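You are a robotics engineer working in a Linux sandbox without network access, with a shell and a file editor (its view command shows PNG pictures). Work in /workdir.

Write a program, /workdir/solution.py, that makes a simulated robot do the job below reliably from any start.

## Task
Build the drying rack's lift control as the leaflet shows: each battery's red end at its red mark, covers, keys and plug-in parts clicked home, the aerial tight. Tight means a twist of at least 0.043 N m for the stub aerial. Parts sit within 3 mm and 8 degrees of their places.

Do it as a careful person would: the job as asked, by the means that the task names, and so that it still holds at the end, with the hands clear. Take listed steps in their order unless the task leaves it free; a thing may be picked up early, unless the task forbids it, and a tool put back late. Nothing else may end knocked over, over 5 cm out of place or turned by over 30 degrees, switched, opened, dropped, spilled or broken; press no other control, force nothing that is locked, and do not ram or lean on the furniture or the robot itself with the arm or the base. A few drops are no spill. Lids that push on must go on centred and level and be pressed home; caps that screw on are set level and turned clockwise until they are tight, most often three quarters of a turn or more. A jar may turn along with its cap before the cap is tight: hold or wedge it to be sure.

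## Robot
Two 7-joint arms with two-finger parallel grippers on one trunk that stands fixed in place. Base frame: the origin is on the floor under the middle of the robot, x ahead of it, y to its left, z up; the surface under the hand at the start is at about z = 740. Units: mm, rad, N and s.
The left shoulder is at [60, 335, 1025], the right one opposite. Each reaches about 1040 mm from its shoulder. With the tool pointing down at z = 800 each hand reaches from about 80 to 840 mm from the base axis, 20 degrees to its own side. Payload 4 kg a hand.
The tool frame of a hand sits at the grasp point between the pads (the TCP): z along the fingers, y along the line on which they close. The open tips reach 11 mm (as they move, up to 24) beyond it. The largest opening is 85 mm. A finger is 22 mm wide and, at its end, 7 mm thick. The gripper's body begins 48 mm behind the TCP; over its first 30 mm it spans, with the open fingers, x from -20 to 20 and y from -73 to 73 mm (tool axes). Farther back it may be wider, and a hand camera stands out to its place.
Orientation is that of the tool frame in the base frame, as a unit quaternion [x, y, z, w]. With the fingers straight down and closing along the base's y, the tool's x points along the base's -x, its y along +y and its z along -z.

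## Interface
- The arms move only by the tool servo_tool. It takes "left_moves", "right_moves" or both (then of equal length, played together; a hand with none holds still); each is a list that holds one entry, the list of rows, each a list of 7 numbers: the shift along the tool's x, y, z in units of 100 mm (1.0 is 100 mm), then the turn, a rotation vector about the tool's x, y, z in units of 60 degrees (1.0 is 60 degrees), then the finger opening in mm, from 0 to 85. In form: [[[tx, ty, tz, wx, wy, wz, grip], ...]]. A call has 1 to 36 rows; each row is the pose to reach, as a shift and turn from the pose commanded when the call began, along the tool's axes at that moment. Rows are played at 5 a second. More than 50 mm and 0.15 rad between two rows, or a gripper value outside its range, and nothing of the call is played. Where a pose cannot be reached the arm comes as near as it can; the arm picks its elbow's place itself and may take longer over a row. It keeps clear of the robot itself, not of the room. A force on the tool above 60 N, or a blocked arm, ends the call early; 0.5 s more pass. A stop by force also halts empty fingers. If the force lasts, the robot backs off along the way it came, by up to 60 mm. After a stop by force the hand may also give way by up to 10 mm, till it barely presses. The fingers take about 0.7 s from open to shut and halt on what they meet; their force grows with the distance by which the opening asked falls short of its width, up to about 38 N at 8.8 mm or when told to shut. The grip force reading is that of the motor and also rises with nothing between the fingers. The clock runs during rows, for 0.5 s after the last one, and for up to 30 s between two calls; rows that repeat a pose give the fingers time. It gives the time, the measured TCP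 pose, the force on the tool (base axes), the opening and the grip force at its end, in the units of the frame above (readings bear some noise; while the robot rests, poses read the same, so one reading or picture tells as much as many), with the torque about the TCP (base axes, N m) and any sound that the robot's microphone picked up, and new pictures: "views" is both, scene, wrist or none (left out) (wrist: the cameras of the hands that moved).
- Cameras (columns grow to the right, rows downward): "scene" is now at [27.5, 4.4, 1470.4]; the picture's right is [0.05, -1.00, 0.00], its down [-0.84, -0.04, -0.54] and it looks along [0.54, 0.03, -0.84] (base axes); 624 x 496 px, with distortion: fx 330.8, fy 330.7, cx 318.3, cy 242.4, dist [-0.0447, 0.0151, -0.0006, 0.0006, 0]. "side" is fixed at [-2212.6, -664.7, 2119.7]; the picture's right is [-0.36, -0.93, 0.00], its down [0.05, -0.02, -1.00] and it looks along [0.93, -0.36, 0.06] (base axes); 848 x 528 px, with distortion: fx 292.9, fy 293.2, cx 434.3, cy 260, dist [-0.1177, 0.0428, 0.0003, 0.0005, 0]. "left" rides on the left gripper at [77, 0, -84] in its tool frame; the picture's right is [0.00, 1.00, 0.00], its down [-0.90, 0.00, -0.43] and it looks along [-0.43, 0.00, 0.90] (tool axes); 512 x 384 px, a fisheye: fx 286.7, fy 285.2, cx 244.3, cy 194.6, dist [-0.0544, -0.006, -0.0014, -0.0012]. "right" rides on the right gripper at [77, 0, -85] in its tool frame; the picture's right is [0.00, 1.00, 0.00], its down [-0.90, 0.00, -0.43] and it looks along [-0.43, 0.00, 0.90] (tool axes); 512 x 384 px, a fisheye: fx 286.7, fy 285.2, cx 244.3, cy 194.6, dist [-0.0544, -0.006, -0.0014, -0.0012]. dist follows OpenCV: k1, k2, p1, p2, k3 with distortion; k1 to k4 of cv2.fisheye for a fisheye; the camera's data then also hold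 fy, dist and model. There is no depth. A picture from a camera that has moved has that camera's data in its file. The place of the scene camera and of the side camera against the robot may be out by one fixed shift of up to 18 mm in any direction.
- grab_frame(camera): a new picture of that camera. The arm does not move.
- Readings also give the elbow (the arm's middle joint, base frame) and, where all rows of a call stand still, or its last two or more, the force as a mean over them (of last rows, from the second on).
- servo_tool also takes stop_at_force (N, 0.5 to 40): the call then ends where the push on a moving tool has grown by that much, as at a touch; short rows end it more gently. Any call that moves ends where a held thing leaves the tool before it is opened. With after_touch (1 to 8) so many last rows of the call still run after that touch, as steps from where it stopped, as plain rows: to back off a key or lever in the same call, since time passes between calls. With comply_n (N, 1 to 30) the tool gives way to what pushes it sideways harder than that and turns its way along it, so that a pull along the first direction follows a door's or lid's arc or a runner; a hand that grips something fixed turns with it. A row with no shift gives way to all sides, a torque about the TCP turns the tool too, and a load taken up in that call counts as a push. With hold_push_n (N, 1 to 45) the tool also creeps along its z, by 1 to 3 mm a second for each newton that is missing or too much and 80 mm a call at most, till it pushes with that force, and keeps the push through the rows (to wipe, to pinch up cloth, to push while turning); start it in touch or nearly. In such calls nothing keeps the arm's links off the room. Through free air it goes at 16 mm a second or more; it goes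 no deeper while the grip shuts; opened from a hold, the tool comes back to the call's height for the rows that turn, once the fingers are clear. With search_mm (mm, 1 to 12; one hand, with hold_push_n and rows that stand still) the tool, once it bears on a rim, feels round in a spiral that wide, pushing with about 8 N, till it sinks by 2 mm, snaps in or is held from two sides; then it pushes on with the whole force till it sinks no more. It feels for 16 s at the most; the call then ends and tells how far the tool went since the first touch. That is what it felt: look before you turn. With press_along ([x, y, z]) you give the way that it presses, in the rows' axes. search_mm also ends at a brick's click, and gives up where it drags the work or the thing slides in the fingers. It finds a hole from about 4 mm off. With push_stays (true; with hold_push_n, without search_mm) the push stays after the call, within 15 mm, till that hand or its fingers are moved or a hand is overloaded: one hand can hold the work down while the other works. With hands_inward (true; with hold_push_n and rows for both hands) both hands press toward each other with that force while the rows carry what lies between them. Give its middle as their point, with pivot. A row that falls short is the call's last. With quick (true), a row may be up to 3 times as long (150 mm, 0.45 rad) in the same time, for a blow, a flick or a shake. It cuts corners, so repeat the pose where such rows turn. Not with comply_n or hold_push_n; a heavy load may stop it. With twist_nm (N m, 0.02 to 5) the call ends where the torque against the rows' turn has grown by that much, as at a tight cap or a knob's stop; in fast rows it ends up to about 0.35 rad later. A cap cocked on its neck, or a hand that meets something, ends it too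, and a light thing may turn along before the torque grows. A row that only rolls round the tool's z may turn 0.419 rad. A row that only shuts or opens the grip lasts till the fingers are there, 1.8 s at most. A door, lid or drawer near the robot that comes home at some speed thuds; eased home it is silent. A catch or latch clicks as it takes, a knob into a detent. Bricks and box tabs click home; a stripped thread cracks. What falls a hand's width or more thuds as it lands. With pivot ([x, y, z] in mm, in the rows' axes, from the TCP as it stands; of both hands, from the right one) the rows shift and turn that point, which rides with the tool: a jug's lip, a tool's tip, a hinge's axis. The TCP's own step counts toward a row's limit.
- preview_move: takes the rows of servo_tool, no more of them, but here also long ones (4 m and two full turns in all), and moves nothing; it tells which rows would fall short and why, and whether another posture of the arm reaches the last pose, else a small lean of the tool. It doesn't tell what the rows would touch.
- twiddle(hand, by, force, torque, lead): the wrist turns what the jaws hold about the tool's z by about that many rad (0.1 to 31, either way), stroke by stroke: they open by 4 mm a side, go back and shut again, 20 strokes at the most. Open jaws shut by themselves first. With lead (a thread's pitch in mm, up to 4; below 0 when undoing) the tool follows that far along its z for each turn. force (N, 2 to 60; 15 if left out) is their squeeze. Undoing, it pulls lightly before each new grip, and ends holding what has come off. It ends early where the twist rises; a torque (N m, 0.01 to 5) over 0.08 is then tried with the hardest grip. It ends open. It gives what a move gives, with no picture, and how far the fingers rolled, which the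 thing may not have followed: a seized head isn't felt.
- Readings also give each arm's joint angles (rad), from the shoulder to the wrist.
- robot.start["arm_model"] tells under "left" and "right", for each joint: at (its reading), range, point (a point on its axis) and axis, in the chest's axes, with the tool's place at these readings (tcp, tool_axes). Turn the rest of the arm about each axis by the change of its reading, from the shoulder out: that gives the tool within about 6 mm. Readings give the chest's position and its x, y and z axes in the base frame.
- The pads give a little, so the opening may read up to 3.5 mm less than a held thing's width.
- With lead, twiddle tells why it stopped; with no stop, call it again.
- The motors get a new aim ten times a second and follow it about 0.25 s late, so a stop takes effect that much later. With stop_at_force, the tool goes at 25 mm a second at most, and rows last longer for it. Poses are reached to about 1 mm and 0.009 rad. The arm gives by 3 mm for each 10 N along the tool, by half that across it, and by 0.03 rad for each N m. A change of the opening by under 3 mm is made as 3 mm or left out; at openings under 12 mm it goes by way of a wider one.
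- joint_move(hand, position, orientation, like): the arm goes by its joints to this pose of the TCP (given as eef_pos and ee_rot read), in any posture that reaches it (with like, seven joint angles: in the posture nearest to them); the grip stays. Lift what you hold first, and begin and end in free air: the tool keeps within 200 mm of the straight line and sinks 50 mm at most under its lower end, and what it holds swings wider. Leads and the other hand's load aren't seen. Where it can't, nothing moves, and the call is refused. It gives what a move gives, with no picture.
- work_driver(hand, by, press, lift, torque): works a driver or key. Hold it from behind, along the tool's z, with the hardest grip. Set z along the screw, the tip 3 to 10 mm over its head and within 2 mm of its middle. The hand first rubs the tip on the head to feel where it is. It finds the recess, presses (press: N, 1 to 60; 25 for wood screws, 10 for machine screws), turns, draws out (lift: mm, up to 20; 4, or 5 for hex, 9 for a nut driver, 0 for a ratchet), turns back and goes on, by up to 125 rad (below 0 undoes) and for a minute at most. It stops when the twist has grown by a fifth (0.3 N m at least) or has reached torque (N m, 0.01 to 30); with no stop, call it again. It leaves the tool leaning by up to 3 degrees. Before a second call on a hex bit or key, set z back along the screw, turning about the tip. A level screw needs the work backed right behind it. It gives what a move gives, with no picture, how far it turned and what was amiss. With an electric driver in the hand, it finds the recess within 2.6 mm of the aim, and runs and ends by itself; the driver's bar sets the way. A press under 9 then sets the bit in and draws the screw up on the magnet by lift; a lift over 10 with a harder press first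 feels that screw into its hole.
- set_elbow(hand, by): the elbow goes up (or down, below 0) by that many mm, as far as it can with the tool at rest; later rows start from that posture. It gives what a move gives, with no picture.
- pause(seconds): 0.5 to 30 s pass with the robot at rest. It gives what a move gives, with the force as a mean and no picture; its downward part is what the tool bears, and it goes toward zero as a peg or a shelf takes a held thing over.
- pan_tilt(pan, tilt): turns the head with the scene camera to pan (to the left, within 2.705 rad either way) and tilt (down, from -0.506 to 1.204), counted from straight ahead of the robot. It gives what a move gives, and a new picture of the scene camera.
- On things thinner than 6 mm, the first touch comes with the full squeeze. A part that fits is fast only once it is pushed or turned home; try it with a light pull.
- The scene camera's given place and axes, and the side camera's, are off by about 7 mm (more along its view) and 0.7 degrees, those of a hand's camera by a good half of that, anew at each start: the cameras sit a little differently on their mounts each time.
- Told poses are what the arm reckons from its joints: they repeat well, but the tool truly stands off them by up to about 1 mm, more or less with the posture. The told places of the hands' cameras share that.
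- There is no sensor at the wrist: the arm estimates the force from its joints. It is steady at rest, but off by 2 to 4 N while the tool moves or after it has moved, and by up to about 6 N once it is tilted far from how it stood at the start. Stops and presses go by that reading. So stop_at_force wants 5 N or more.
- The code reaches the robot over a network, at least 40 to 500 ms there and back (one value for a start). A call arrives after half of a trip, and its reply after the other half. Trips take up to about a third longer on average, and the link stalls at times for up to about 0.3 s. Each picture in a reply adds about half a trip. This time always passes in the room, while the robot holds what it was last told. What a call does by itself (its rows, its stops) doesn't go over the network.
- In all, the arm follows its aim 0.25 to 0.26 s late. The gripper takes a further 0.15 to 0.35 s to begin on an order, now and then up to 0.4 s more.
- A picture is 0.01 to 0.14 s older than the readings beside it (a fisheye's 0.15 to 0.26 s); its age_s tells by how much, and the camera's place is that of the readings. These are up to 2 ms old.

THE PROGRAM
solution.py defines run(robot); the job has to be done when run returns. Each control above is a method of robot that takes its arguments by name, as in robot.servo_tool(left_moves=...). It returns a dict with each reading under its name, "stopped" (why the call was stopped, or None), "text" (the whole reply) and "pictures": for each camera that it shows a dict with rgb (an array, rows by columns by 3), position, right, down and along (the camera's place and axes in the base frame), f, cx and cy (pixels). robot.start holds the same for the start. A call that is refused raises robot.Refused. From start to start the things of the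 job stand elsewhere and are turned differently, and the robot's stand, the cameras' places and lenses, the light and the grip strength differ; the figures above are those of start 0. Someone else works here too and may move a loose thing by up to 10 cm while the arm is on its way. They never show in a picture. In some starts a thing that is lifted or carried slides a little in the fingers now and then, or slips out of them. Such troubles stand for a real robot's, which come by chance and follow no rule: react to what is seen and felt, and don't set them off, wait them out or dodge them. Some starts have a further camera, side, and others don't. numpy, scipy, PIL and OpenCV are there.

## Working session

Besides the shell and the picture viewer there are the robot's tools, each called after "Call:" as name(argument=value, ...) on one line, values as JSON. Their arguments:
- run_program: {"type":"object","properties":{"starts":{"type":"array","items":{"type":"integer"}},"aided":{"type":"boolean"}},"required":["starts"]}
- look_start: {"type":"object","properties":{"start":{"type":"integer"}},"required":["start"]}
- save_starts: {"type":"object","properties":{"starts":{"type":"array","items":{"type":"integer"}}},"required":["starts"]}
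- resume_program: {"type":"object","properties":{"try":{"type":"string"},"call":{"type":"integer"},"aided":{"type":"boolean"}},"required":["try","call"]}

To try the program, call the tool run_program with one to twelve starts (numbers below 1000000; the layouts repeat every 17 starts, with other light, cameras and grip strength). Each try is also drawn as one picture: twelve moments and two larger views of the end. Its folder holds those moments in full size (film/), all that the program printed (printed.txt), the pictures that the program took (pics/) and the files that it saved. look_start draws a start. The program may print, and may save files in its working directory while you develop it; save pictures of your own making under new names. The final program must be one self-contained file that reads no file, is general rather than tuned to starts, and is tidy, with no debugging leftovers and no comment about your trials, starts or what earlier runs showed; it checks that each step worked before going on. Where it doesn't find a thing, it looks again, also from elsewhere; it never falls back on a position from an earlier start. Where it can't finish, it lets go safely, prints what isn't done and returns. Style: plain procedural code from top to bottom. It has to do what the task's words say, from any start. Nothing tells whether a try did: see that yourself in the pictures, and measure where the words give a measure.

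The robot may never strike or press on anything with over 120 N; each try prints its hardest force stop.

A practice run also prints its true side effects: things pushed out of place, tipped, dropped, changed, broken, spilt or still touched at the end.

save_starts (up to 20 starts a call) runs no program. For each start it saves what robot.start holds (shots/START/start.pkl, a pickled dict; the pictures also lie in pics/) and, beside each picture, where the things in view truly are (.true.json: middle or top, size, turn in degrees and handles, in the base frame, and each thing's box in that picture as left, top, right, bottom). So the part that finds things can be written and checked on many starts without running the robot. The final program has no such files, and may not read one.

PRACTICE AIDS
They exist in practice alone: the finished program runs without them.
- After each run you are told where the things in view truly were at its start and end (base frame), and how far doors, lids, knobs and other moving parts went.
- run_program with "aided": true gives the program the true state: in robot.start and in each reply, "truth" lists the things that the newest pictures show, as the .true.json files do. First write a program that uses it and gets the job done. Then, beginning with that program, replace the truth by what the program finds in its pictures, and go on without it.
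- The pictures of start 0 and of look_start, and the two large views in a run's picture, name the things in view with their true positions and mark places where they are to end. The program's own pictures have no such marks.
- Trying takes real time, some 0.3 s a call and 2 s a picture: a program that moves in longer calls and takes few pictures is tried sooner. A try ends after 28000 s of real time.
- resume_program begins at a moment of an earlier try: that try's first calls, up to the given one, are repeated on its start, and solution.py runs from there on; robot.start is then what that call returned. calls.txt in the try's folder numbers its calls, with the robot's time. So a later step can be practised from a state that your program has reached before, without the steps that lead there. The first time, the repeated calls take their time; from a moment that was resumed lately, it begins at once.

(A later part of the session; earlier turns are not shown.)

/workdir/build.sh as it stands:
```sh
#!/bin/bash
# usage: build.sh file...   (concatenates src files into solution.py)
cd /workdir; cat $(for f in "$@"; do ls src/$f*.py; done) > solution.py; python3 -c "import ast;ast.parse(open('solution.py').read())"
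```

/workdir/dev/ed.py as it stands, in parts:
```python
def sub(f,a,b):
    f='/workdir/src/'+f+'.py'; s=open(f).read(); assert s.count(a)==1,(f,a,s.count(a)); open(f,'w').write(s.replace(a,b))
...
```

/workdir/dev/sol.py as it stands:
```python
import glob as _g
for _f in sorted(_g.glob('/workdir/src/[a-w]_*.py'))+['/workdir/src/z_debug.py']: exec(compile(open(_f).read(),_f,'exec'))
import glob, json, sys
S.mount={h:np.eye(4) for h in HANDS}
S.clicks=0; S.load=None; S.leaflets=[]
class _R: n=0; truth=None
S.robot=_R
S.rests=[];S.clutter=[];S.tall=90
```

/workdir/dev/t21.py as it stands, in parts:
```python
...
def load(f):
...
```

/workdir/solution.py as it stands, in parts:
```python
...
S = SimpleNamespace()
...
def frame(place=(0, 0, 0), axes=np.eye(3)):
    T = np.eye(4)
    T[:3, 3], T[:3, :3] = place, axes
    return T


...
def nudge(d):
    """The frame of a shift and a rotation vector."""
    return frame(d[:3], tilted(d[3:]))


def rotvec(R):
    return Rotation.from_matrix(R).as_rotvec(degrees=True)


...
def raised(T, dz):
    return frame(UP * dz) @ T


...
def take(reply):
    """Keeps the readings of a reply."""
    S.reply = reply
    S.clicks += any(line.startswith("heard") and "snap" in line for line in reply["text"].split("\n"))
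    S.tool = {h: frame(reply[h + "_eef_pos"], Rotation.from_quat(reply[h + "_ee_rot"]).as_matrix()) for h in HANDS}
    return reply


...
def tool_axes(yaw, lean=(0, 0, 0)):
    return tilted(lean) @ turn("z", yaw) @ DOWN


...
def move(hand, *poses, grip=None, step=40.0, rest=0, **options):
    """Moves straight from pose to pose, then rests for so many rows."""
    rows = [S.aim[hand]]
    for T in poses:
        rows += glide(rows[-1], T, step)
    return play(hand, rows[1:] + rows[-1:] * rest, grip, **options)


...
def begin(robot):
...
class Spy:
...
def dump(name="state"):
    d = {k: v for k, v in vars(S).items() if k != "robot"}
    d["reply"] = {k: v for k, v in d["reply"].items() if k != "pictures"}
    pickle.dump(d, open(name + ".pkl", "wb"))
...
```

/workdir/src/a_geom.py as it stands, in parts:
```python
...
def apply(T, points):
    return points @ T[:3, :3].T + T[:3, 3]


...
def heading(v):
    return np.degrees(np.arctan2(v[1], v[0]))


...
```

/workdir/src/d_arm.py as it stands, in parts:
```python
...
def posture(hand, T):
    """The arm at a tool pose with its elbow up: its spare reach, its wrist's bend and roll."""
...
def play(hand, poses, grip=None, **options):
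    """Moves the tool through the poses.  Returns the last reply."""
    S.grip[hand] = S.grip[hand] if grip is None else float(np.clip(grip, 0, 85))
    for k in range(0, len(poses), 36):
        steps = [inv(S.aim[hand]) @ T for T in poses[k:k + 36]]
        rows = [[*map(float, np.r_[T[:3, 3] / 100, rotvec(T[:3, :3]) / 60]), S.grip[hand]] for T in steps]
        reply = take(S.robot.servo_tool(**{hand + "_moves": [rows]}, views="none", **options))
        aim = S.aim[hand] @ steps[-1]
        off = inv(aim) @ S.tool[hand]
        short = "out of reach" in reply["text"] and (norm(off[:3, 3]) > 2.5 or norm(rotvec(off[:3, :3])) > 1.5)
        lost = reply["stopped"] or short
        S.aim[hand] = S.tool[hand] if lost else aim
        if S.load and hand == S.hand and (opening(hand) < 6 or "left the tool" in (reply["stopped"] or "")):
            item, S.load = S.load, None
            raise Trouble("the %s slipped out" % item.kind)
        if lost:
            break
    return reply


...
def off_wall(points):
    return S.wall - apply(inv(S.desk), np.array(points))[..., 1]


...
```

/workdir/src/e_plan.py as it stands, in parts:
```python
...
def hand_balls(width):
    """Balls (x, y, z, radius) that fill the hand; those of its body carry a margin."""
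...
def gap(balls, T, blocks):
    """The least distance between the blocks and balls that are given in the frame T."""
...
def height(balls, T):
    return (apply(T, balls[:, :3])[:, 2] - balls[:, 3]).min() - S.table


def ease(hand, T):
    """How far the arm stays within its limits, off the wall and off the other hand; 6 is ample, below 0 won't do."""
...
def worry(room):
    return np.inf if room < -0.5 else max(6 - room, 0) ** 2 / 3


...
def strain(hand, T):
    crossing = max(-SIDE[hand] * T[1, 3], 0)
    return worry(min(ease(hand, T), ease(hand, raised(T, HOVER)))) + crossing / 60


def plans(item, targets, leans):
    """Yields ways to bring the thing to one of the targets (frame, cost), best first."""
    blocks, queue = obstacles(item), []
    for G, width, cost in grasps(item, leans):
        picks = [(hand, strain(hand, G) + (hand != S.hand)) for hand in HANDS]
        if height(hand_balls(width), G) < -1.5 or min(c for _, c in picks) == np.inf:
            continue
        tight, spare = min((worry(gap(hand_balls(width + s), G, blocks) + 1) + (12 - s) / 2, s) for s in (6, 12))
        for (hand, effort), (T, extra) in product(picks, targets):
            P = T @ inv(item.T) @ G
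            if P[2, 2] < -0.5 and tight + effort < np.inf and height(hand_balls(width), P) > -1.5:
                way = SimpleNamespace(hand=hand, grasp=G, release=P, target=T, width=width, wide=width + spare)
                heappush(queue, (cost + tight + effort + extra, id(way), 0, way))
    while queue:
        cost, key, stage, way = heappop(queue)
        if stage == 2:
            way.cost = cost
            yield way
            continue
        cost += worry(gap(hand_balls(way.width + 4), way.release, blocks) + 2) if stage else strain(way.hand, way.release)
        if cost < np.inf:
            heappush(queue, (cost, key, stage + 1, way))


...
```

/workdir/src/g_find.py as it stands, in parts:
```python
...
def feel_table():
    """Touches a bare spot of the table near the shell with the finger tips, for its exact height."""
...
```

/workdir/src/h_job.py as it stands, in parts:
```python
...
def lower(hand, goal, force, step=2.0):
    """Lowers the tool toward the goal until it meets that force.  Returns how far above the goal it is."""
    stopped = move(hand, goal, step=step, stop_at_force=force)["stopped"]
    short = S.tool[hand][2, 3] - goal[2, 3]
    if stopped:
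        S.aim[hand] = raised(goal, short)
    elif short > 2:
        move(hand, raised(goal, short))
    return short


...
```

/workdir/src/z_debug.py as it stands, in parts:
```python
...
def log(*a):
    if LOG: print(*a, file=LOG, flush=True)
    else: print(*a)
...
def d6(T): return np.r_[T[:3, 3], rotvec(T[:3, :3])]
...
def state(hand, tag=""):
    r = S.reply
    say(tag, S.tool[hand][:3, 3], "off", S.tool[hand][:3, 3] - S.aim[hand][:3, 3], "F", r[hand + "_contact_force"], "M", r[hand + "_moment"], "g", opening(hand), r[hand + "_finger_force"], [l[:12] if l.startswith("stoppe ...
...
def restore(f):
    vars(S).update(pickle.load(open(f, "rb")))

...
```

```bash
cd /workdir; for r in 028_start0 029_start1 029_start3 031_start2 032_start6 032_start4 032_start9; do echo == $r; grep "  lag\|  engage" runs/$r/log.txt | paste - - | cut -c1-170 | head -40; done | sed 's/  */ /g' | cut -c1-140
```

```text
== 028_start0
 lag [-0.27 -0.71 -0.29 -0.05 -0.04 -0.33]	 engage battery [0. 0.] [-0.39 -0.75 4.11] 0
 lag [-0.1 0.13 -0.42 0.09 0.24 0.11]	 engage battery [0. 0.] [0.06 0.61 4.38] 0
 lag [-0.15 -0.44 -1.36 0.25 0.23 0.18]	 engage board [0. 0.] [ 0.35 -0.19 0.74] 0
 lag [0.68 0.21 1.1 0.27 0.25 0.11]	 engage buzzer [0. 0.] [0.15 0.06 1.1 ] 0
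 lag [ 1.78 0.03 0.09 -0.13 0.33 0.58]	 engage radio [0. 0.] [0.08 1.39 4.29] 0
 lag [ 2.13 0.9 -0.23 0.12 -0.18 0.43]	 engage radio [0. 0.] [-0.02 0.99 1.39] 0
 lag [-0.02 0.03 -1.73 0.41 -0.2 -0.03]	 engage cover [0. 0.] [1.13 0.82 1.6 ] 0
 lag [-0.16 -0.4 -0.16 0.02 0.27 0.08]	 engage plate [0. 0.] [0.71 0.08 1.64] 0
 lag [-0.2 -0.1 -0.63 -0.2 0.3 -0.14]	 engage aerial [0. 0.] [ 0.52 -0.21 3.17] 0
 lag [-0.52 0.18 0.87 -0.14 0.12 0.36]	 engage wheel [0. 0.] [0.64 0.78 5.17] 0
 lag [-0.52 -0.42 0.27 0.05 -0.19 -0.05]	 engage wheel [0. 0.] [0.34 0.38 5.37] 0
 lag [-1.16 -0.49 0.37 0.04 -0.02 0.52]	 engage wheel [-0.25 -0.25] [0.14 0.78 5.27] 0
 lag [-1.82 -0.8 -0.34 -0.04 -0.11 0.52]	 engage wheel [-0.25 -0.25] [0.24 1.28 5.17] 0
 lag [ 0.42 0.38 -0.33 -0.04 -0.11 -0.05]	 engage wheel [-0.25 -0.25] [-0.26 -0.52 5.17] 0
 lag [ 0.61 -0.19 -0.13 -0.04 -0.11 -0.05]	 engage wheel [-0.75 0.25] [-0.56 -0.32 5.07] 0
 lag [ 0.91 0.16 -0.33 0.2 -0.01 -0.05]	 engage wheel [ 0.75 -0.5 ] [ 1.24 -0.92 -1.23] 0
 lag [ 0.01 0.35 0.37 -0.32 -0.1 -0.08]	 engage green [0. 0.] [ 0.33 -0.57 -0.03] 1
 lag [ 1.15 -0.11 -0.58 -0.14 -0.11 -0.37]	 engage yellow [0. 0.] [0.58 0.09 1.02] 0
 lag [-0.71 0.74 0.38 0.11 -0.27 -0.39]	 engage red [0. 0.] [1.03 0.02 9.17] 0
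 lag [-0.86 1.07 0.29 0.31 -0.11 -0.29]	 engage red [-0.25 0. ] [ 1.33 -0.08 9.17] 0
 lag [-0. 0. 0. -0. -0. 0.]	 engage red [-0.25 0. ] [ 2.33 -0.28 9.07] 0
 lag [ 0.31 -0.03 -0.23 0.46 0.2 0.22]	 engage red [-0.25 0. ] [-0.47 -0.18 0.77] 0
 lag [ 0.01 -0.54 -0.9 0.05 -0.29 -0.05]	 engage blue [0. 0.] [ 0.18 -0.33 1.2 ] 0
== 029_start1
 lag [ 0.66 -1.23 -0.03 0.52 -0.26 0.07]	 engage battery [0. 0.] [ 0.27 -1.11 -0.11] 0
 lag [ 0.37 -0.13 -0.1 -0.26 0.32 0.04]	 engage battery [0. 0.] [-0.07 0.16 1.63] 0
 lag [-0.76 -0. 0.27 0.24 -0.39 0.01]	 engage board [0. 0.] [ 0.24 -0.33 -0.13] 0
 lag [-0.27 -0.57 -0.39 0.1 0.3 -0.34]	 engage buzzer [0. 0.] [ 0.41 -0.22 0.91] 0
 lag [-0.43 -0.64 -0.93 -0.09 0.41 0. ]	 engage radio [0. 0.] [ 0.1 -0.41 4.38] 0
 lag [-0.92 -0.7 -0.44 0.36 0.09 -0.18]	 engage radio [0. 0.5] [-0.2 -0.71 4.58] 0
 lag [-0. 0. 0. 0. 0. -0.]	 engage radio [0. 0.5] [ 0.3 -0.51 1.28] 0
 lag [ 1.89 -1.24 0.27 0.04 0.01 0.34]	 engage cover [0. 0.] [-0.32 0.55 1.84] 0
 lag [ 0. -0. 0. 0. 0. -0.]	 engage plate [0. 0.] [ 0.29 0.26 14.33] 0
 lag [-1.14 -0.05 1.52 0.32 -0.35 0.21]	 engage plate [-0.25 -0.25] [-0.41 0.56 10.93] 0
 lag [-1.71 0.2 -0.88 -0.03 0.3 0.21]	 engage plate [-0.25 -0.5 ] [-1.31 0.56 10.53] 0
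 lag [-2.31 0.51 -0.28 -0.08 0.19 0.32]	 engage plate [ 0. -0.5] [-1.41 0.96 10.43] 0
 lag [ 0.41 0.32 -0.63 -0.1 0.25 -0.07]	 engage plate [0. 0.] [1.07 0.28 1.77] 0
 lag [-0.51 0.36 -0.53 0.15 0.12 0.15]	 engage aerial [0. 0.] [0.18 0.33 2.86] 0
 lag [ 0.05 -0.03 -0.42 0.28 0.11 -0.13]	 engage wheel [0. 0.] [0.42 0.04 1.58] 0
 lag [-0.39 0.34 -0.08 0.14 0.05 -0.36]	 engage green [0. 0.] [ 0.15 -0.42 0.63] 1
 lag [-0.56 0.4 0.28 0.03 0.04 0.1 ]	 engage yellow [0. 0.] [0.43 0.38 1.47] 0
 lag [-0.83 -0.18 -0.43 0.28 -0.08 0.28]	 engage red [0. 0.] [0.15 0.53 1.47] 0
 lag [ 0.62 0.4 -0.25 0.21 -0.04 0.16]	 engage blue [0. 0.] [1.06 0.12 1.14] 0
== 029_start3
 lag [-0.25 -0.78 -0.12 0.29 0.12 0.35]	 engage battery [0. 0.] [ 0.48 -0.15 0.47] 0
 lag [-0.17 -0.13 -0.52 -0.03 -0.11 -0.11]	 engage battery [0. 0.] [1.33 0.05 3.81] 0
 lag [-0.03 -0.03 0.05 0.33 0.16 0.09]	 engage board [0. 0.] [ 0.23 -0.27 0.76] 0
 lag [ 0.11 -0.07 -1.75 -0.13 0.12 0.12]	 engage buzzer [0. 0.] [ 0.38 -0.43 4.35] 0
 lag [-0.17 -0.07 0.75 -0.09 -0.03 0.12]	 engage buzzer [-0.25 0.25] [-0.22 -0.13 1.05] 0
 lag [ 0.36 0.34 0.14 0.04 0.44 -0.15]	 engage radio [0. 0.] [ 0.33 -0.4 5.25] 0
 lag [ 0.73 0.1 0.12 0.06 -0.06 -0.07]	 engage radio [-0.25 0.25] [0.63 0.2 1.45] 0
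 lag [ 0.09 -1.02 0.2 -0.19 -0.26 -0.11]	 engage cover [0. 0.] [1.12 0.83 1.1 ] 0
 lag [0. 0. 0. 0. 0. 0.]	 engage plate [0. 0.] [1.46 0.22 9.99] 0
 lag [-0. -1.36 -0.5 -0.15 0.42 -0.02]	 engage plate [0. 0.] [ 1.16 0.52 10.09] 0
 lag [-0.1 -1.76 -0.09 -0.39 0.18 -0.02]	 engage plate [0. 0.] [1.96 0.02 9.59] 0
 lag [ 0.18 -0.06 -0.01 -0.39 0.18 -0.02]	 engage plate [0. 0.] [ 0.46 -0.18 9.89] 0
 lag [ 0. -0. 0. -0. -0. -0.]	 engage plate [0. 0.] [ 0.42 0.95 10.07] 0
 lag [-0.55 -0.34 -0.72 0.06 0.54 0.02]	 engage plate [0. 0.] [ 0.62 0.25 10.37] 0
 lag [-0.09 -0.59 -0.82 -0.35 0.62 0.18]	 engage plate [-0.25 -0.25] [ 1.32 0.55 10.07] 0
 lag [ 0.13 -1.27 -0.21 -0.19 1.11 0.18]	 engage plate [-0.25 -0.25] [ 0.72 -0.05 4.87] 0
 lag [-1.17 0.04 0.65 0.31 0.05 -0.08]	 engage aerial [0. 0.] [ 0.71 -0.03 6.02] 0
 lag [-0.64 0.69 -0.26 0.29 -0.11 -0.08]	 engage aerial [-0.25 0. ] [0.01 0.27 5.82] 0
 lag [ 0.28 0.64 -0.38 0.26 0.27 0.09]	 engage wheel [0. 0.] [ 0.99 -0.08 1.62] 0
 lag [ 0.41 -0.29 -1.31 -0.14 -0.01 -0.18]	 engage green [0. 0.] [ 0.4 -0.79 0.98] 0
 lag [ 0.12 0.1 -0.88 -0.25 -0.02 0.27]	 engage yellow [0. 0.] [ 0.37 -0.5 1.32] 0
 lag [-0.02 -1.04 -0.41 -0.05 0.02 -0.22]	 engage red [0. 0.] [ 0.56 -0.02 0.79] 0
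 lag [ 1.26 -1. 0.42 -0.03 -0.03 0.22]	 engage blue [0. 0.] [-0.22 0.55 1.03] 0
== 031_start2
 lag [ 0.9 0.14 -0.19 0.22 -0.04 0.28]	 engage battery [0. 0.] [-0.08 0.83 5.07] 0
 lag [ 0.26 -0.23 0.16 0.01 -0.15 -0.01]	 engage battery [0. 0.] [ 0.34 -0.08 4.01] 0
 lag [ 0.5 -0.43 -0.69 0.13 0.06 -0.33]	 engage board [0. 0.] [ 0.66 0.22 -0.19] 0
 lag [-1.05 -0.6 2.18 0.37 0.04 -0.23]	 engage buzzer [0. 0.] [ 0.83 -1.07 6.18] 0
 lag [-2. -0.62 0.77 0.22 -0.17 0.13]	 engage buzzer [0. 0.] [ 1.33 -1.07 2.88] 0
 lag [-0.01 -0.28 -1.86 0.11 0.25 0.18]	 engage radio [0. 0.] [ 0.09 -0.19 3.74] 0
 lag [-0.31 -0.33 -3.13 -0.04 0.41 0.05]	 engage cover [0. 0.] [0.49 0.84 1.27] 0
 lag [ 0.3 -0.34 -0.09 0.19 0.01 0. ]	 engage plate [0. 0.] [0.45 0.5 1.31] 0
 lag [-0.85 0.15 -0.72 -0.05 0.01 0.02]	 engage aerial [0. 0.] [-0.37 0.08 2.77] 0
 lag [ 0.48 -0.91 -0.99 -0.03 0.09 0.33]	 engage wheel [0. 0.] [-0. 0.38 0.81] 0
 lag [ 0.91 -0.39 -0.96 0.18 0.15 -0.11]	 engage green [0. 0.] [ 0.86 0.42 -0.26] 1
 lag [-0.3 0.01 -0.11 -0.01 -0.26 0.07]	 engage yellow [0. 0.] [ 0.32 -0.01 0.59] 0
 lag [-0.36 -0.29 -0.29 -0.17 0.08 0.01]	 engage red [0. 0.] [0.11 0.54 0.71] 0
 lag [-0.5 -0.22 -0.49 -0.18 0.01 -0.06]	 engage blue [0. 0.] [0.45 0.07 8.71] 0
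 lag [-0.2 -0.43 0.41 0.02 -0.09 -0.17]	 engage blue [-0.25 0. ] [0.15 0.27 0.61] 0
== 032_start6
 lag [-0.55 1.05 -0.66 -0.17 0.06 -0.43]	 engage battery [0. 0.] [0.42 0.17 3.42] 0
 lag [-0.7 0.36 -0.3 -0.31 0.21 -0.11]	 engage battery [0. 0.] [-0.22 -0.54 5.98] 0
 lag [-0.66 -0.31 -0.81 0.43 -0.01 0.36]	 engage board [0. 0.] [ 0.05 0.01 -0.8 ] 0
 lag [-0.74 0.3 0.03 0.24 0.18 0.21]	 engage buzzer [0. 0.] [ 0.29 -0.2 1.23] 0
 lag [ 0.1 0.01 -0.47 -0.17 -0.07 -0.08]	 engage radio [0. 0.] [ 0.53 -0.22 1.43] 0
 lag [-0.18 -0.09 -0.08 0.14 -0.03 0.24]	 engage cover [0. 0.] [ 0.37 -0.2 1.1 ] 0
 lag [ 0.02 0.09 -0.31 -0.08 -0.2 0.24]	 engage plate [0. 0.] [ 0.45 -0.03 0.99] 0
 lag [-1.69 -0.54 -0.49 -0.1 0.03 0.1 ]	 engage aerial [0. 0.] [0.92 0.71 6.85] 0
 lag [-1.75 -1.24 -0.19 -0.09 0.04 0.27]	 engage aerial [0. 0.] [0.52 1.81 5.45] 0
 lag [ 0.26 -0.22 -0.1 0.04 -0. 0.03]	 engage wheel [0. 0.] [0.18 0.57 1.8 ] 0
 lag [ 1.22 -0.39 -0.88 -0.13 0.08 0.09]	 engage green [0. 0.] [0.46 0.31 1.41] 0
 lag [ 0.55 0.21 -0.25 0.02 -0.06 -0.07]	 engage yellow [0. 0.] [0.05 0.28 1.16] 0
 lag [ 0.06 0.23 -0.71 -0.06 -0.11 0.18]	 engage red [0. 0.] [0.63 0.1 0.59] 1
 lag [-0.02 -0.67 -0.43 0.05 0.27 -0.19]	 engage blue [0. 0.] [0.52 0.13 1.27] 0
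== 032_start4
 lag [ 0.36 -0.85 0.98 -0.09 -0.05 -0.08]	 engage battery [0. 0.] [-0.77 -0.07 4.16] 0
 lag [ 0.33 -0.41 -0.06 -0.04 0.08 -0.15]	 engage battery [0. 0.] [1.03 0.25 4.14] 0
 lag [ 0.26 -0.31 -0.53 0.08 0.3 -0.2 ]	 engage board [0. 0.] [ 0.09 -0.23 1.17] 0
 lag [-0.34 -0.34 -1.64 0.17 0.31 0.07]	 engage buzzer [0. 0.] [ 0.52 -0.02 1.46] 0
 lag [ 1.26 0.97 -0.84 0.13 0.06 0.1 ]	 engage radio [0. 0.] [0.62 0.47 1.54] 0
 lag [-0.44 0.43 -2.47 -0.28 -0.02 -0.07]	 engage cover [0. 0.] [-0.7 1.35 2.05] 0
 lag [ 0.17 0.43 0.45 0.02 -0.4 0.18]	 engage plate [0. 0.] [-0. 1.22 1.25] 0
 lag [ 0.38 -0.55 -0.7 -0.22 -0.2 -0.39]	 engage aerial [0. 0.] [0.22 0.55 2.82] 0
 lag [-0.09 -0.21 -0.38 -0.11 0.34 0.2 ]	 engage wheel [0. 0.] [0.29 0.27 1.52] 0
 lag [ 0.35 0.57 0.21 0.11 -0.19 0.02]	 engage green [0. 0.] [-0.31 0.69 0.91] 0
 lag [ 0.61 -0.88 -0.71 -0.16 0.12 -0.27]	 engage yellow [0. 0.] [ 0.86 -0.87 9.39] 0
 lag [ 0.16 -1.29 -0.81 -0.16 0.12 -0.27]	 engage yellow [0. 0.] [ 0.86 -0.87 9.29] 0
 lag [ 0.86 -2.15 0.29 -0.19 0.23 -0.27]	 engage yellow [0. 0.] [ 1.16 -1.37 9.39] 0
 lag [ 1.05 -3.57 -0.41 -0.25 0.45 -0.27]	 engage yellow [0. 0.] [ 1.06 -2.47 9.39] 0
 lag [ 1.72 -4.82 -0.88 -0.03 0.36 -0.6 ]	 engage yellow [0. 0.] [ 1.77 -4.29 9.45] 0
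 lag [ 2.57 -7.25 -0.38 -0.2 0.54 -0.71]	 engage yellow [0. 0.] [ 1.87 -6.49 9.25] 0
 lag [ 4.39 -11.91 -0.5 -0.27 0.76 -0.71]	 engage yellow [0. 0.] [ 3.07 -10.89 9.45] 0
 lag [ 6.35 -19.39 -0.72 -0.41 1.2 -1.29]	 engage yellow [0. 0.] [ 4.87 -16.29 9.35] 0
== 032_start9
 lag [-0. -0.09 -0.65 0.2 -0.01 0.11]	 engage battery [0. 0.] [-0.36 0.65 3.95] 0
 lag [-0.11 0.64 0.08 -0.03 0.05 0.01]	 engage battery [0. 0.] [0.42 0.03 6.18] 0
 lag [-0.82 -0.65 -0.79 -0.04 -0.19 -0.1 ]	 engage board [0. 0.] [-0.08 -0.64 1.32] 0
 lag [-0. -0.58 -0.56 0.2 -0.17 -0.24]	 engage buzzer [0. 0.] [ 0.26 -0.24 1.45] 0
 lag [ 0.15 1.24 -0.56 0.09 0.53 -0.02]	 engage radio [0. 0.] [ 0.36 -0.72 1.33] 0
 lag [ 0.74 0.36 -0.88 0.33 0.34 -0.05]	 engage cover [0. 0.] [ 0.34 -0.13 4.53] 0
 lag [-0.13 -0.5 1.54 0.06 -0.37 -0.12]	 engage plate [0. 0.] [-0.31 -0.17 4.02] 0
```

```bash
cd /workdir; cat > src/x5_exp.py <<'EOF'

def run(robot):
    robot = Spy(robot); begin(robot)
    rng = np.random.default_rng(0); hand = "left"; out = []
    move(hand, frame((420, 150, 960), S.aim[hand][:3, :3]))
    for k in range(36):
        P = frame((rng.uniform(380, 520), rng.uniform(0, 200), 900), tool_axes(rng.uniform(-60, 60), rng.uniform(-10, 10, 3) * [1, 1, 0]))
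        if k % 6 == 0:
            take(robot.set_elbow(hand=hand, by=100)); S.aim[hand] = S.tool[hand]
        move(hand, raised(P, 40), raised(P, 22), step=25, rest=2)
        e0 = S.tool[hand][:3, 3] - raised(P, 22)[:3, 3]
        move(hand, raised(P, 3), step=6)
        e1 = S.tool[hand][:3, 3] - raised(P, 3)[:3, 3]
        lag = inv(S.tool[hand]) @ S.aim[hand]
        gain = (0, 1)[k % 2]
        Q = P @ nudge(gain * np.r_[lag[:3, 3], rotvec(lag[:3, :3])])
        move(hand, raised(Q, S.aim[hand][2, 3] - Q[2, 3]), Q, step=1.5, stop_at_force=8)
        e2 = S.tool[hand][:3, 3] - P[:3, 3]
        r2 = rotvec(S.tool[hand][:3, :3] @ P[:3, :3].T); r1 = -P[:3, :3] @ rotvec(lag[:3, :3])
        move(hand, raised(Q, -5), step=1.5, stop_at_force=8)
        e3 = S.tool[hand][:3, 3] - raised(P, -5)[:3, 3]
        out.append((gain, e0, e1, e2, e3, r1, r2))
    pickle.dump(out, open("out.pkl", "wb"))
EOF
cp solution.py /tmp/sol_keep.py; ./build.sh a_ b_ c_ d_ e_ f_ g_ h_ z_ x5_
```

```text
(no output)
```

Call:
run_program(starts=[0])

```text
start 0: the program ran to its end; ended at 309 s after 151 calls; force stops 0; side effects: pressed on wall back with the arm or base; picture: runs/033_start0/film.png
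truly, at the start (base frame, mm): control back shell middle [583.0, 55.0, 748.0], turned -52.0 degrees; battery middle [371.0, 180.0, 747.0], turned 112.0 degrees; battery middle [501.0, 151.0, 747.0], turned 48.0 degrees; circuit board middle [327.0, 49.0, 753.0], turned -59.0 degrees; radio module middle [442.0, -130.0, 745.0], turned -6.0 degrees; buzzer middle [385.0, -53.0, 745.0], turned 7.0 degrees; control face plate middle [486.0, -63.0, 749.0], turned -39.0 degrees; battery cover middle [743.0, -134.0, 749.0], turned 75.0 degrees; dimmer wheel middle [598.0, -154.0, 747.0], turned 104.0 degrees; stub aerial middle [642.0, -104.0, 748.0], turned 97.0 degrees; green key cap middle [455.0, 63.0, 748.0], turned 70.0 degrees; red key cap middle [715.0, -35.0, 748.0], turned 31.0 degrees; blue key cap middle [541.0, -172.0, 748.0], turned -97.0 degrees; yellow key cap middle [564.0, -251.0, 748.0], turned -38.0 degrees; control leaflet middle [678.0, 140.0, 887.0], turned -45.0 degrees; battery rest middle [444.0, 189.0, 743.0], turned -45.0 degrees
truly, at the end (base frame, mm): control back shell middle [583.0, 55.0, 748.0], turned -52.0 degrees; battery middle [371.0, 180.0, 747.0], turned 112.0 degrees; battery middle [501.0, 151.0, 747.0], turned 48.0 degrees; circuit board middle [327.0, 49.0, 753.0], turned -59.0 degrees; radio module middle [442.0, -130.0, 745.0], turned -6.0 degrees; buzzer middle [385.0, -53.0, 745.0], turned 7.0 degrees; control face plate middle [486.0, -63.0, 749.0], turned -39.0 degrees; battery cover middle [743.0, -134.0, 749.0], turned 75.0 degrees; dimmer wheel middle [598.0, -154.0, 747.0], turned 104.0 degrees; stub aerial middle [642.0, -104.0, 748.0], turned 97.0 degrees; green key cap middle [455.0, 63.0, 748.0], turned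 70.0 degrees; red key cap middle [715.0, -35.0, 748.0], turned 31.0 degrees; blue key cap middle [541.0, -172.0, 748.0], turned -97.0 degrees; yellow key cap middle [564.0, -251.0, 748.0], turned -38.0 degrees; board rest middle [378.0, 109.0, 744.0], turned -44.0 degrees; battery rest middle [444.0, 189.0, 743.0], turned -45.0 degrees
```

```bash
cd /workdir; cp /tmp/sol_keep.py solution.py; python3 - <<'EOF'
import pickle, numpy as np
np.set_printoptions(precision=2, suppress=True, linewidth=170)
o=pickle.load(open('runs/033_start0/out.pkl','rb'))
for g,e0,e1,e2,e3,r1,r2 in o: print(g,e0,e1,e2,e3,r1,r2)
for gain in (0,1):
    A=np.array([x[1:] for x in o if x[0]==gain])
    print(gain,'rms',np.sqrt((A**2).mean(0)).round(2).tolist())
    print(gain,'med',np.median(abs(A),0).round(2).tolist())
EOF
```

```text
0 [ 0.03  0.04 -0.5 ] [ 0.33  0.44 -0.5 ] [ 0.33  0.54 -0.5 ] [ 0.53  0.34 -0.4 ] [-0.03  0.21 -0.02] [-0.03  0.23  0.08]
1 [ 0.57  0.1  -0.1 ] [-0.33  0.3  -0.6 ] [0.67 0.2  0.4 ] [0.97 0.   0.5 ] [ 0.07  0.19 -0.16] [ 0.07  0.07 -0.17]
0 [ 0.36 -0.22  0.2 ] [-0.04  0.18  0.3 ] [ 0.26  0.28 -0.3 ] [0.16 0.08 0.4 ] [-0.16  0.08 -0.04] [-0.16  0.08 -0.04]
1 [0.24 0.36 0.3 ] [ 0.44  0.26 -0.7 ] [-0.16 -0.14  0.4 ] [-0.06  0.26  0.4 ] [-0.03 -0.01 -0.12] [-0.03 -0.01 -0.12]
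0 [ 0.35  0.46 -0.1 ] [ 0.05 -0.04 -0.5 ] [0.45 0.06 0.2 ] [ 0.45  0.06 -0.1 ] [-0.23  0.22 -0.02] [-0.23  0.22 -0.02]
1 [-0.08  0.92 -0.5 ] [ 0.32  0.32 -0.6 ] [-0.48  0.12  0.8 ] [-0.28  0.12  0.7 ] [-0.    0.07 -0.15] [-0.04 -0.04 -0.05]
0 [-0.62 -0.3  -0.3 ] [-0.52 -0.3  -0.5 ] [-0.12 -0.4  -0.6 ] [-0.42 -0.8  -0.5 ] [-0.01  0.24  0.01] [-0.11  0.19  0.02]
1 [-0.3  -0.48 -0.3 ] [-0.1  -0.38 -0.1 ] [ 0.2  -0.28 -0.1 ] [ 0.1  -0.08  0.2 ] [-0.13 -0.06  0.31] [-0.12  0.06  0.22]
0 [-0.76 -0.43 -0.5 ] [-0.36 -0.63  0.2 ] [-0.46 -0.53  0.1 ] [-0.66 -0.43 -0.1 ] [0.12 0.02 0.08] [0.12 0.02 0.08]
1 [-0.06 -0.16 -0.5 ] [ 0.34 -0.66 -0.8 ] [0.14 0.74 0.9 ] [0.44 0.24 1.1 ] [-0.01  0.24  0.34] [-0.01 -0.31 -0.15]
0 [ 0.46 -0.3  -0.2 ] [ 0.06 -0.   -0.1 ] [ 0.36 -0.2  -0.1 ] [ 0.26 -0.   -0.7 ] [0.05 0.23 0.29] [-0.05  0.28  0.29]
1 [-0.83 -0.32 -0.3 ] [-0.43  0.08 -0.7 ] [ 0.27 -0.42  0.3 ] [ 0.07 -0.42  0.6 ] [0.03 0.04 0.04] [ 0.02 -0.07  0.04]
0 [-0.45  0.08 -0.1 ] [-0.35 -0.32 -0.2 ] [-0.25 -0.02 -0.4 ] [-0.05 -0.02 -0.3 ] [ 0.01 -0.11  0.36] [ 0.01 -0.11  0.36]
1 [ 0.05  0.39 -0.2 ] [ 0.25  0.19 -0.7 ] [ 0.15  0.19 -0.2 ] [-0.05  0.39  0.1 ] [-0.13  0.08 -0.07] [0.23 0.06 0.4 ]
0 [ 0.05  0.   -0.1 ] [-0.35 -0.1  -0.2 ] [-0.25  0.   -0.1 ] [-0.05  0.1  -0.5 ] [-0.04  0.2   0.35] [-0.14  0.06  0.44]
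1 [-11.14  -9.49  18.5 ] [-10.44 -16.89  28.1 ] [-10.64 -18.79  45.8 ] [ -5.44 -16.09  35.7 ] [ 0. -0.  0.] [ 0.78 -2.67 -0.33]
0 [ 0.97  0.97 -0.3 ] [ 1.07  0.17 -1.5 ] [ 1.17  0.57 -1.  ] [ 1.17  0.17 -0.5 ] [ 0.01  0.2  -0.02] [ 0.01  0.2  -0.02]
1 [-22.86   1.39  17.4 ] [-7.46 -1.61 28.7 ] [ 1.44 -1.71 35.3 ] [-0.46 -2.31  3.9 ] [ 0. -0. -0.] [ 1.06 -1.91 -0.54]
0 [ 0.33 -0.1   0.1 ] [ 0.43 -0.3  -0.1 ] [-0.07 -0.3  -0.4 ] [-0.17 -0.4  -0.4 ] [-0.    0.02 -0.12] [ 0.13 -0.08 -0.12]
1 [ 0.19 -0.25  0.1 ] [ 0.19 -0.25 -0.3 ] [ 0.09 -0.05  0.3 ] [ 0.39 -0.05  0.1 ] [ 0.15 -0.24 -0.05] [ 0.1   0.38 -0.05]
0 [ 0.4  -0.16  0.6 ] [ 0.1   0.24 -0.3 ] [0.8  0.24 0.  ] [0.7  0.14 0.  ] [-0.   -0.23  0.23] [-0.   -0.23  0.23]
1 [ 0.86 -0.17  0.1 ] [0.76 0.03 0.2 ] [-0.14  0.03 -0.3 ] [-0.24 -0.27 -0.2 ] [-0.05 -0.07  0.09] [-0.05 -0.07  0.09]
0 [-0.16  0.5   0.3 ] [-0.26  0.3  -0.2 ] [0.04 0.4  0.1 ] [0.54 0.1  0.5 ] [ 0.12 -0.01 -0.07] [ 0.12 -0.01 -0.07]
1 [0.53 0.22 0.2 ] [0.53 0.22 0.1 ] [ 0.13 -0.18  0.1 ] [ 0.23 -0.58 -0.5 ] [ 0.17 -0.19  0.22] [-0.21  0.02 -0.21]
0 [-0.71  0.01  0.9 ] [-0.11  0.01  0.4 ] [-0.61  0.21 -0.3 ] [-0.11 -0.19  0.6 ] [-0.08  0.04  0.37] [-0.08  0.04  0.37]
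1 [-0.09 -0.21 -0.1 ] [-1.09 -0.61  0.1 ] [0.91 0.69 0.3 ] [0.91 0.79 0.4 ] [0.01 0.02 0.21] [-0.09  0.07  0.2 ]
0 [-0.23  0.64  0.3 ] [-0.03  0.34 -0.8 ] [-0.03  0.44 -0.1 ] [0.17 0.54 0.  ] [ 0.08  0.11 -0.07] [ 0.08  0.11 -0.07]
1 [-0.44 -0.29  0.4 ] [-0.04 -0.19  0.8 ] [-0.24  0.01 -1.1 ] [-0.54 -0.09 -0.9 ] [0.01 0.12 0.08] [0.01 0.12 0.08]
0 [-0.38 -0.14 -0.3 ] [ 0.12  0.26 -0.3 ] [-0.18  0.16  0.5 ] [-0.38  0.06 -0.2 ] [0.12 0.27 0.22] [0.12 0.28 0.11]
1 [-0.21  0.23  0.2 ] [-0.41 -0.07 -0.3 ] [ 0.09 -0.07  0.5 ] [-0.01 -0.17  0.7 ] [0.15 0.13 0.14] [0.15 0.13 0.14]
0 [-0.2  -0.03  0.4 ] [-0.2  -0.13  0.  ] [-0.3  -0.03  0.1 ] [ 0.   -0.23 -0.5 ] [-0.21 -0.25 -0.17] [-0.21 -0.25 -0.17]
1 [0.32 0.25 0.1 ] [ 0.32  0.25 -0.8 ] [0.02 0.35 0.2 ] [-0.18  0.15  0.4 ] [-0.11 -0.22 -0.25] [-0.16  0.23  0.21]
0 [-0.58  0.11 -0.1 ] [-0.18  0.11 -0.8 ] [ 0.32 -0.19 -0.2 ] [ 0.22 -0.49  0.2 ] [-0.12 -0.29 -0.24] [-0.12 -0.29 -0.24]
1 [-0.46 -0.17 -0.2 ] [-0.16  0.43 -0.4 ] [ 0.34 -0.67  0.6 ] [ 0.74 -0.67  0.2 ] [-0.21  0.01  0.04] [ 0.12 -0.07 -0.19]
0 [ 0.12  0.15 -0.1 ] [ 0.32 -0.15 -0.6 ] [ 0.02  0.05 -0.7 ] [-0.08  0.25 -0.5 ] [ 0.04 -0.09 -0.3 ] [ 0.04 -0.09 -0.3 ]
1 [-1.01 -0.11 -0.5 ] [-0.21  0.59 -0.8 ] [ 0.09 -0.41 -0.1 ] [ 0.19 -0.31  0.2 ] [-0.09  0.08 -0.32] [-0.12  0.06  0.19]
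0 rms [[0.47, 0.36, 0.37], [0.36, 0.27, 0.54], [0.44, 0.32, 0.41], [0.45, 0.32, 0.41], [0.1, 0.18, 0.21], [0.12, 0.18, 0.21]]
0 med [[0.37, 0.16, 0.3], [0.23, 0.21, 0.3], [0.28, 0.22, 0.25], [0.24, 0.18, 0.4], [0.07, 0.2, 0.14], [0.11, 0.15, 0.11]]
1 rms [[6.01, 2.28, 5.99], [3.05, 4.01, 9.48], [2.55, 4.46, 13.64], [1.35, 3.85, 8.48], [0.1, 0.13, 0.18], [0.33, 0.79, 0.23]]
1 med [[0.38, 0.25, 0.25], [0.34, 0.28, 0.65], [0.18, 0.24, 0.35], [0.26, 0.27, 0.45], [0.06, 0.07, 0.13], [0.11, 0.07, 0.18]]
```

```bash
cd /workdir/dev; export OMP_NUM_THREADS=1 OPENBLAS_NUM_THREADS=1; cat ed.py; python3 - <<'EOF'
from ed import *
sub('d_arm','''    """Moves the tool through the poses.  Returns the last reply."""''','''    """Moves the tool through the poses.  The commanded pose isn't told: it is reckoned, and drawn toward the measured one."""''')
sub('d_arm','''        off = inv(aim) @ S.tool[hand]
        short = "out of reach" in reply["text"] and (norm(off[:3, 3]) > 2.5 or norm(rotvec(off[:3, :3])) > 1.5)
        lost = reply["stopped"] or short
        S.aim[hand] = S.tool[hand] if lost else aim
''','''        off = inv(aim) @ S.tool[hand]
        off = np.r_[off[:3, 3], rotvec(off[:3, :3])]
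        lost = reply["stopped"] or ("out of reach" in reply["text"] and (norm(off[:3]) > 2.5 or norm(off[3:]) > 1.5))
        S.aim[hand] = S.tool[hand] if lost else aim @ nudge(off / 2)
''')
sub('h_job','''        lag = inv(S.tool[hand]) @ S.aim[hand]
        log("  lag", d6(lag))  #D
        lower(hand, raised(aim, -8) @ nudge(0.7 * np.r_[lag[:3, 3], rotvec(lag[:3, :3])]), 8, step=1.5)
''','''        log("  lag", d6(inv(S.tool[hand]) @ raised(aim, entry + 3)))  #D
        lower(hand, raised(aim, -8), 8, step=1.5)
''')
sub('h_job','''    stopped = move(hand, goal, step=step, stop_at_force=force)["stopped"]
''','''    stopped = move(hand, raised(goal, S.aim[hand][2, 3] - goal[2, 3]), goal, step=step, stop_at_force=force)["stopped"]
''')
sub('e_plan','''        cost += worry(gap(hand_balls(way.width + 4), way.release, blocks) + 2) if stage else strain(way.hand, way.release)
''','''        if stage:
            cost += worry(min(gap(hand_balls(way.width + s), way.release, blocks) for s in (0, 4)) + 2)
        else:
            cost += strain(way.hand, way.release)
''')
EOF
grep -v "^  #" ../runs/032_start7/log.txt | cut -c1-150 | tail -12; grep "^  #" ../runs/032_start7/log.txt | tail -4 | cut -c1-200
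```

```text
def sub(f,a,b):
    f='/workdir/src/'+f+'.py'; s=open(f).read(); assert s.count(a)==1,(f,a,s.count(a)); open(f,'w').write(s.replace(a,b))
def fn(f,name,new):
    "replace a whole top-level function"
    import re
    f='/workdir/src/'+f+'.py'; s=open(f).read()
    m=re.search(r'^def %s\(.*?(?=^\S|\Z)'%name,s,re.S|re.M); assert m,name
    body=m.group(0); tail=body[len(body.rstrip('\n')):]
    open(f,'w').write(s[:m.start()]+(new.strip('\n')+tail if new.strip() else '')+s[m.end():])
  travel 0 0 14.1
  travel 0 0 12.2
  travel 0 0 9.1
  travel 0 0 10.7
  travel 0 0 7.6
  locate shell 0.52 [583.71 132.83 740.23  -0.01   0.01 135.72]
  locate plate 0.61 [559.73 -36.9  740.     0.     0.01 -57.32]
  locate cover 0.74 [715.11 -45.36 740.02   0.    -0.    37.38]
  travel 0 0 0.4
  travel 170 100 -7.7
  travel 0 0 inf
calls 55 clock 132.8 cpu 12
  #52 grab_frame {'camera': 'right'}
  #53 servo r 31  [340.7, -320.2, 869.4] F [0.4, 1.0, -0.2] g 85.1 el [156, -327, 1435] q [ 0.1  0.2  0.1  2.3 -0.   0.6 -0. ]
  #54 servo l 1  [340.5, 320.6, 870.6] F [0.9, 0.7, -0.4] g 85.1 el [156, 286, 1432] q [ 0.5  0.2  0.6  2.3 -0.2  0.6  0.2]
  #55 servo l 7  [340.5, 320.6, 870.6] F [0.9, 0.6, -0.4] g 85.1 el [156, 286, 1432] q [ 0.5  0.2  0.6  2.3 -0.2  0.6  0.2]
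```

```bash
cd /workdir/dev; export OMP_NUM_THREADS=1 OPENBLAS_NUM_THREADS=1; python3 - <<'EOF'
from ed import *
sub('d_arm','''S.tool[hand] if lost else aim @ nudge(off / 2)''','''S.tool[hand] if lost else aim if options else aim @ nudge(off / 2)''')
EOF
cat > t33.py <<'EOF'
from sol import *
import sol
for r in sys.argv[1:]:
    restore('../runs/%s/state.pkl'%r)
    print(r,'foot',S.foot,'wall',S.wall,'ends',S.ends,'shell',apply(inv(S.desk),S.shell.T[:3,3]),'desk',heading(S.desk[:,0]),S.desk[:3,3],'tall',S.tall,len(S.clutter))
    def fake(hand,poses,grip=None): print('ok',len(poses)); raise SystemExit
    sol.steer=fake; S.hand='left'
    try: feel_table()
    except SystemExit: pass
    except Trouble as e:
        tb=sys.exc_info()[2]
        while tb.tb_next: tb=tb.tb_next
        L=tb.tb_frame.f_locals
        for P in [S.aim[L['hand']]]+L['best'][1][::2]+L['best'][1][-1:]: a=posture(L['hand'],P); print('     ',P[:3,3].round(),'gap %.0f h %.0f ease %.1f'%(gap(L['balls'],P,L['blocks']),height(L['balls'],P),ease(L['hand'],P)),'spare %.0f span %.0f ahead %.0f flex %.0f roll %.0f'%(a.spare,a.span,a.ahead,a.flex,a.roll),off_wall([a.elbow,a.wrist]).round())
EOF
python3 t33.py 032_start7 032_start8
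```

```text
032_start7 foot 305.47012947258867 wall 425.47012947258867 ends [  98.99 1182.28] shell [318.82 257.77   0.23] desk -45.0 [176. 176. 740.] tall 90 246
  travel 170 100 -7.7
      [340. 320. 870.] gap 66 h 120 ease 4.6 spare 415 span 320 ahead 97 flex 36 roll 183 [330. 208.]
      [340. 320. 888.] gap 76 h 138 ease 2.3 spare 406 span 329 ahead 79 flex 40 roll 183 [343. 208.]
      [340. 320. 925.] gap 97 h 175 ease -1.8 spare 385 span 350 ahead 46 flex 48 roll 183 [364. 208.]
      [347. 311. 925.] gap 94 h 175 ease -0.9 spare 379 span 356 ahead 53 flex 49 roll 178 [361. 209.]
      [361. 293. 925.] gap 92 h 175 ease 0.9 spare 366 span 369 ahead 67 flex 49 roll 166 [355. 212.]
      [375. 274. 925.] gap 92 h 175 ease 2.7 spare 352 span 383 ahead 81 flex 50 roll 155 [349. 215.]
      [389. 256. 925.] gap 86 h 175 ease 4.5 spare 337 span 398 ahead 96 flex 50 roll 143 [345. 218.]
      [403. 238. 925.] gap 85 h 175 ease 6.4 spare 322 span 413 ahead 111 flex 51 roll 131 [341. 221.]
      [417. 220. 925.] gap 87 h 175 ease 8.3 spare 305 span 430 ahead 126 flex 52 roll 119 [337. 224.]
      [431. 201. 925.] gap 87 h 175 ease 9.1 spare 289 span 446 ahead 142 flex 54 roll 106 [335. 227.]
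      [445. 183. 925.] gap 86 h 175 ease 9.3 spare 271 span 464 ahead 157 flex 55 roll 94 [333. 230.]
      [459. 165. 925.] gap 89 h 175 ease 9.5 spare 253 span 482 ahead 172 flex 56 roll 81 [331. 233.]
      [473. 147. 925.] gap 95 h 175 ease 9.7 spare 235 span 500 ahead 188 flex 58 roll 68 [329. 236.]
      [487. 128. 925.] gap 93 h 175 ease 7.4 spare 217 span 518 ahead 203 flex 60 roll 55 [328. 239.]
      [501. 110. 925.] gap 87 h 175 ease 4.1 spare 198 span 537 ahead 219 flex 61 roll 41 [328. 242.]
      [515.  92. 925.] gap 85 h 175 ease 0.8 spare 178 span 557 ahead 234 flex 64 roll 28 [327. 245.]
      [515.  92. 901.] gap 60 h 150 ease 0.8 spare 187 span 548 ahead 244 flex 60 roll 28 [324. 245.]
      [515.  92. 852.] gap 12 h 101 ease 0.8 spare 202 span 533 ahead 266 flex 53 roll 28 [318. 245.]
      [515.  92. 803.] gap -4 h 52 ease 0.8 spare 212 span 523 ahead 290 flex 46 roll 28 [311. 245.]
      [515.  92. 778.] gap -13 h 28 ease 0.8 spare 216 span 519 ahead 302 flex 43 roll 28 [307. 245.]
032_start8 foot 324.77928032869227 wall 444.77928032869227 ends [ 158.66 1154.27] shell [438.44 223.08   0.24] desk -44.0 [162.47 168.24 740.  ] tall 90 217
  travel 170 100 -24.7
      [340. 320. 870.] gap 80 h 120 ease 4.6 spare 415 span 320 ahead 97 flex 36 roll 183 [333. 212.]
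      [340. 320. 882.] gap 84 h 132 ease 3.0 spare 409 span 326 ahead 84 flex 39 roll 183 [341. 212.]
      [340. 320. 895.] gap 89 h 145 ease 1.5 spare 402 span 333 ahead 72 flex 42 roll 183 [349. 212.]
      [361. 280. 895.] gap 95 h 145 ease 4.2 spare 380 span 355 ahead 93 flex 43 roll 176 [344. 226.]
      [383. 241. 895.] gap 91 h 145 ease 7.1 spare 354 span 381 ahead 117 flex 44 roll 167 [342. 240.]
      [404. 201. 895.] gap 57 h 145 ease 10.2 spare 325 span 410 ahead 142 flex 46 roll 158 [341. 254.]
      [425. 161. 895.] gap 55 h 145 ease 12.0 spare 293 span 442 ahead 168 flex 49 roll 148 [343. 267.]
      [446. 121. 895.] gap 64 h 145 ease 12.9 spare 258 span 477 ahead 194 flex 52 roll 137 [346. 281.]
      [468.  82. 895.] gap 58 h 145 ease 13.9 spare 223 span 512 ahead 221 flex 55 roll 125 [350. 295.]
      [489.  42. 895.] gap 55 h 145 ease 14.9 spare 185 span 550 ahead 249 flex 59 roll 114 [354. 309.]
      [510.   2. 895.] gap 55 h 145 ease 15.9 spare 147 span 588 ahead 277 flex 64 roll 101 [360. 323.]
      [532. -38. 895.] gap 55 h 145 ease 15.9 spare 108 span 627 ahead 306 flex 70 roll 89 [366. 336.]
      [553. -77. 895.] gap 61 h 145 ease 12.7 spare 68 span 667 ahead 337 flex 77 roll 76 [372. 350.]
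      [ 574. -117.  895.] gap 69 h 145 ease 7.1 spare 27 span 708 ahead 371 flex 86 roll 63 [379. 364.]
      [ 595. -157.  895.] gap 61 h 145 ease -6.6 spare -14 span 749 ahead 409 flex 1 roll 50 [386. 378.]
      [ 606. -177.  895.] gap 56 h 145 ease -13.5 spare -34 span 769 ahead 409 flex 66 roll 43 [390. 385.]
      [ 606. -177.  848.] gap 14 h 98 ease -24.7 spare -25 span 760 ahead 415 flex -74 roll 43 [390. 385.]
      [ 606. -177.  802.] gap -2 h 51 ease -13.2 spare -18 span 753 ahead 418 flex -40 roll 43 [390. 385.]
      [ 606. -177.  778.] gap -5 h 28 ease -7.2 spare -16 span 751 ahead 420 flex -12 roll 43 [390. 385.]
```

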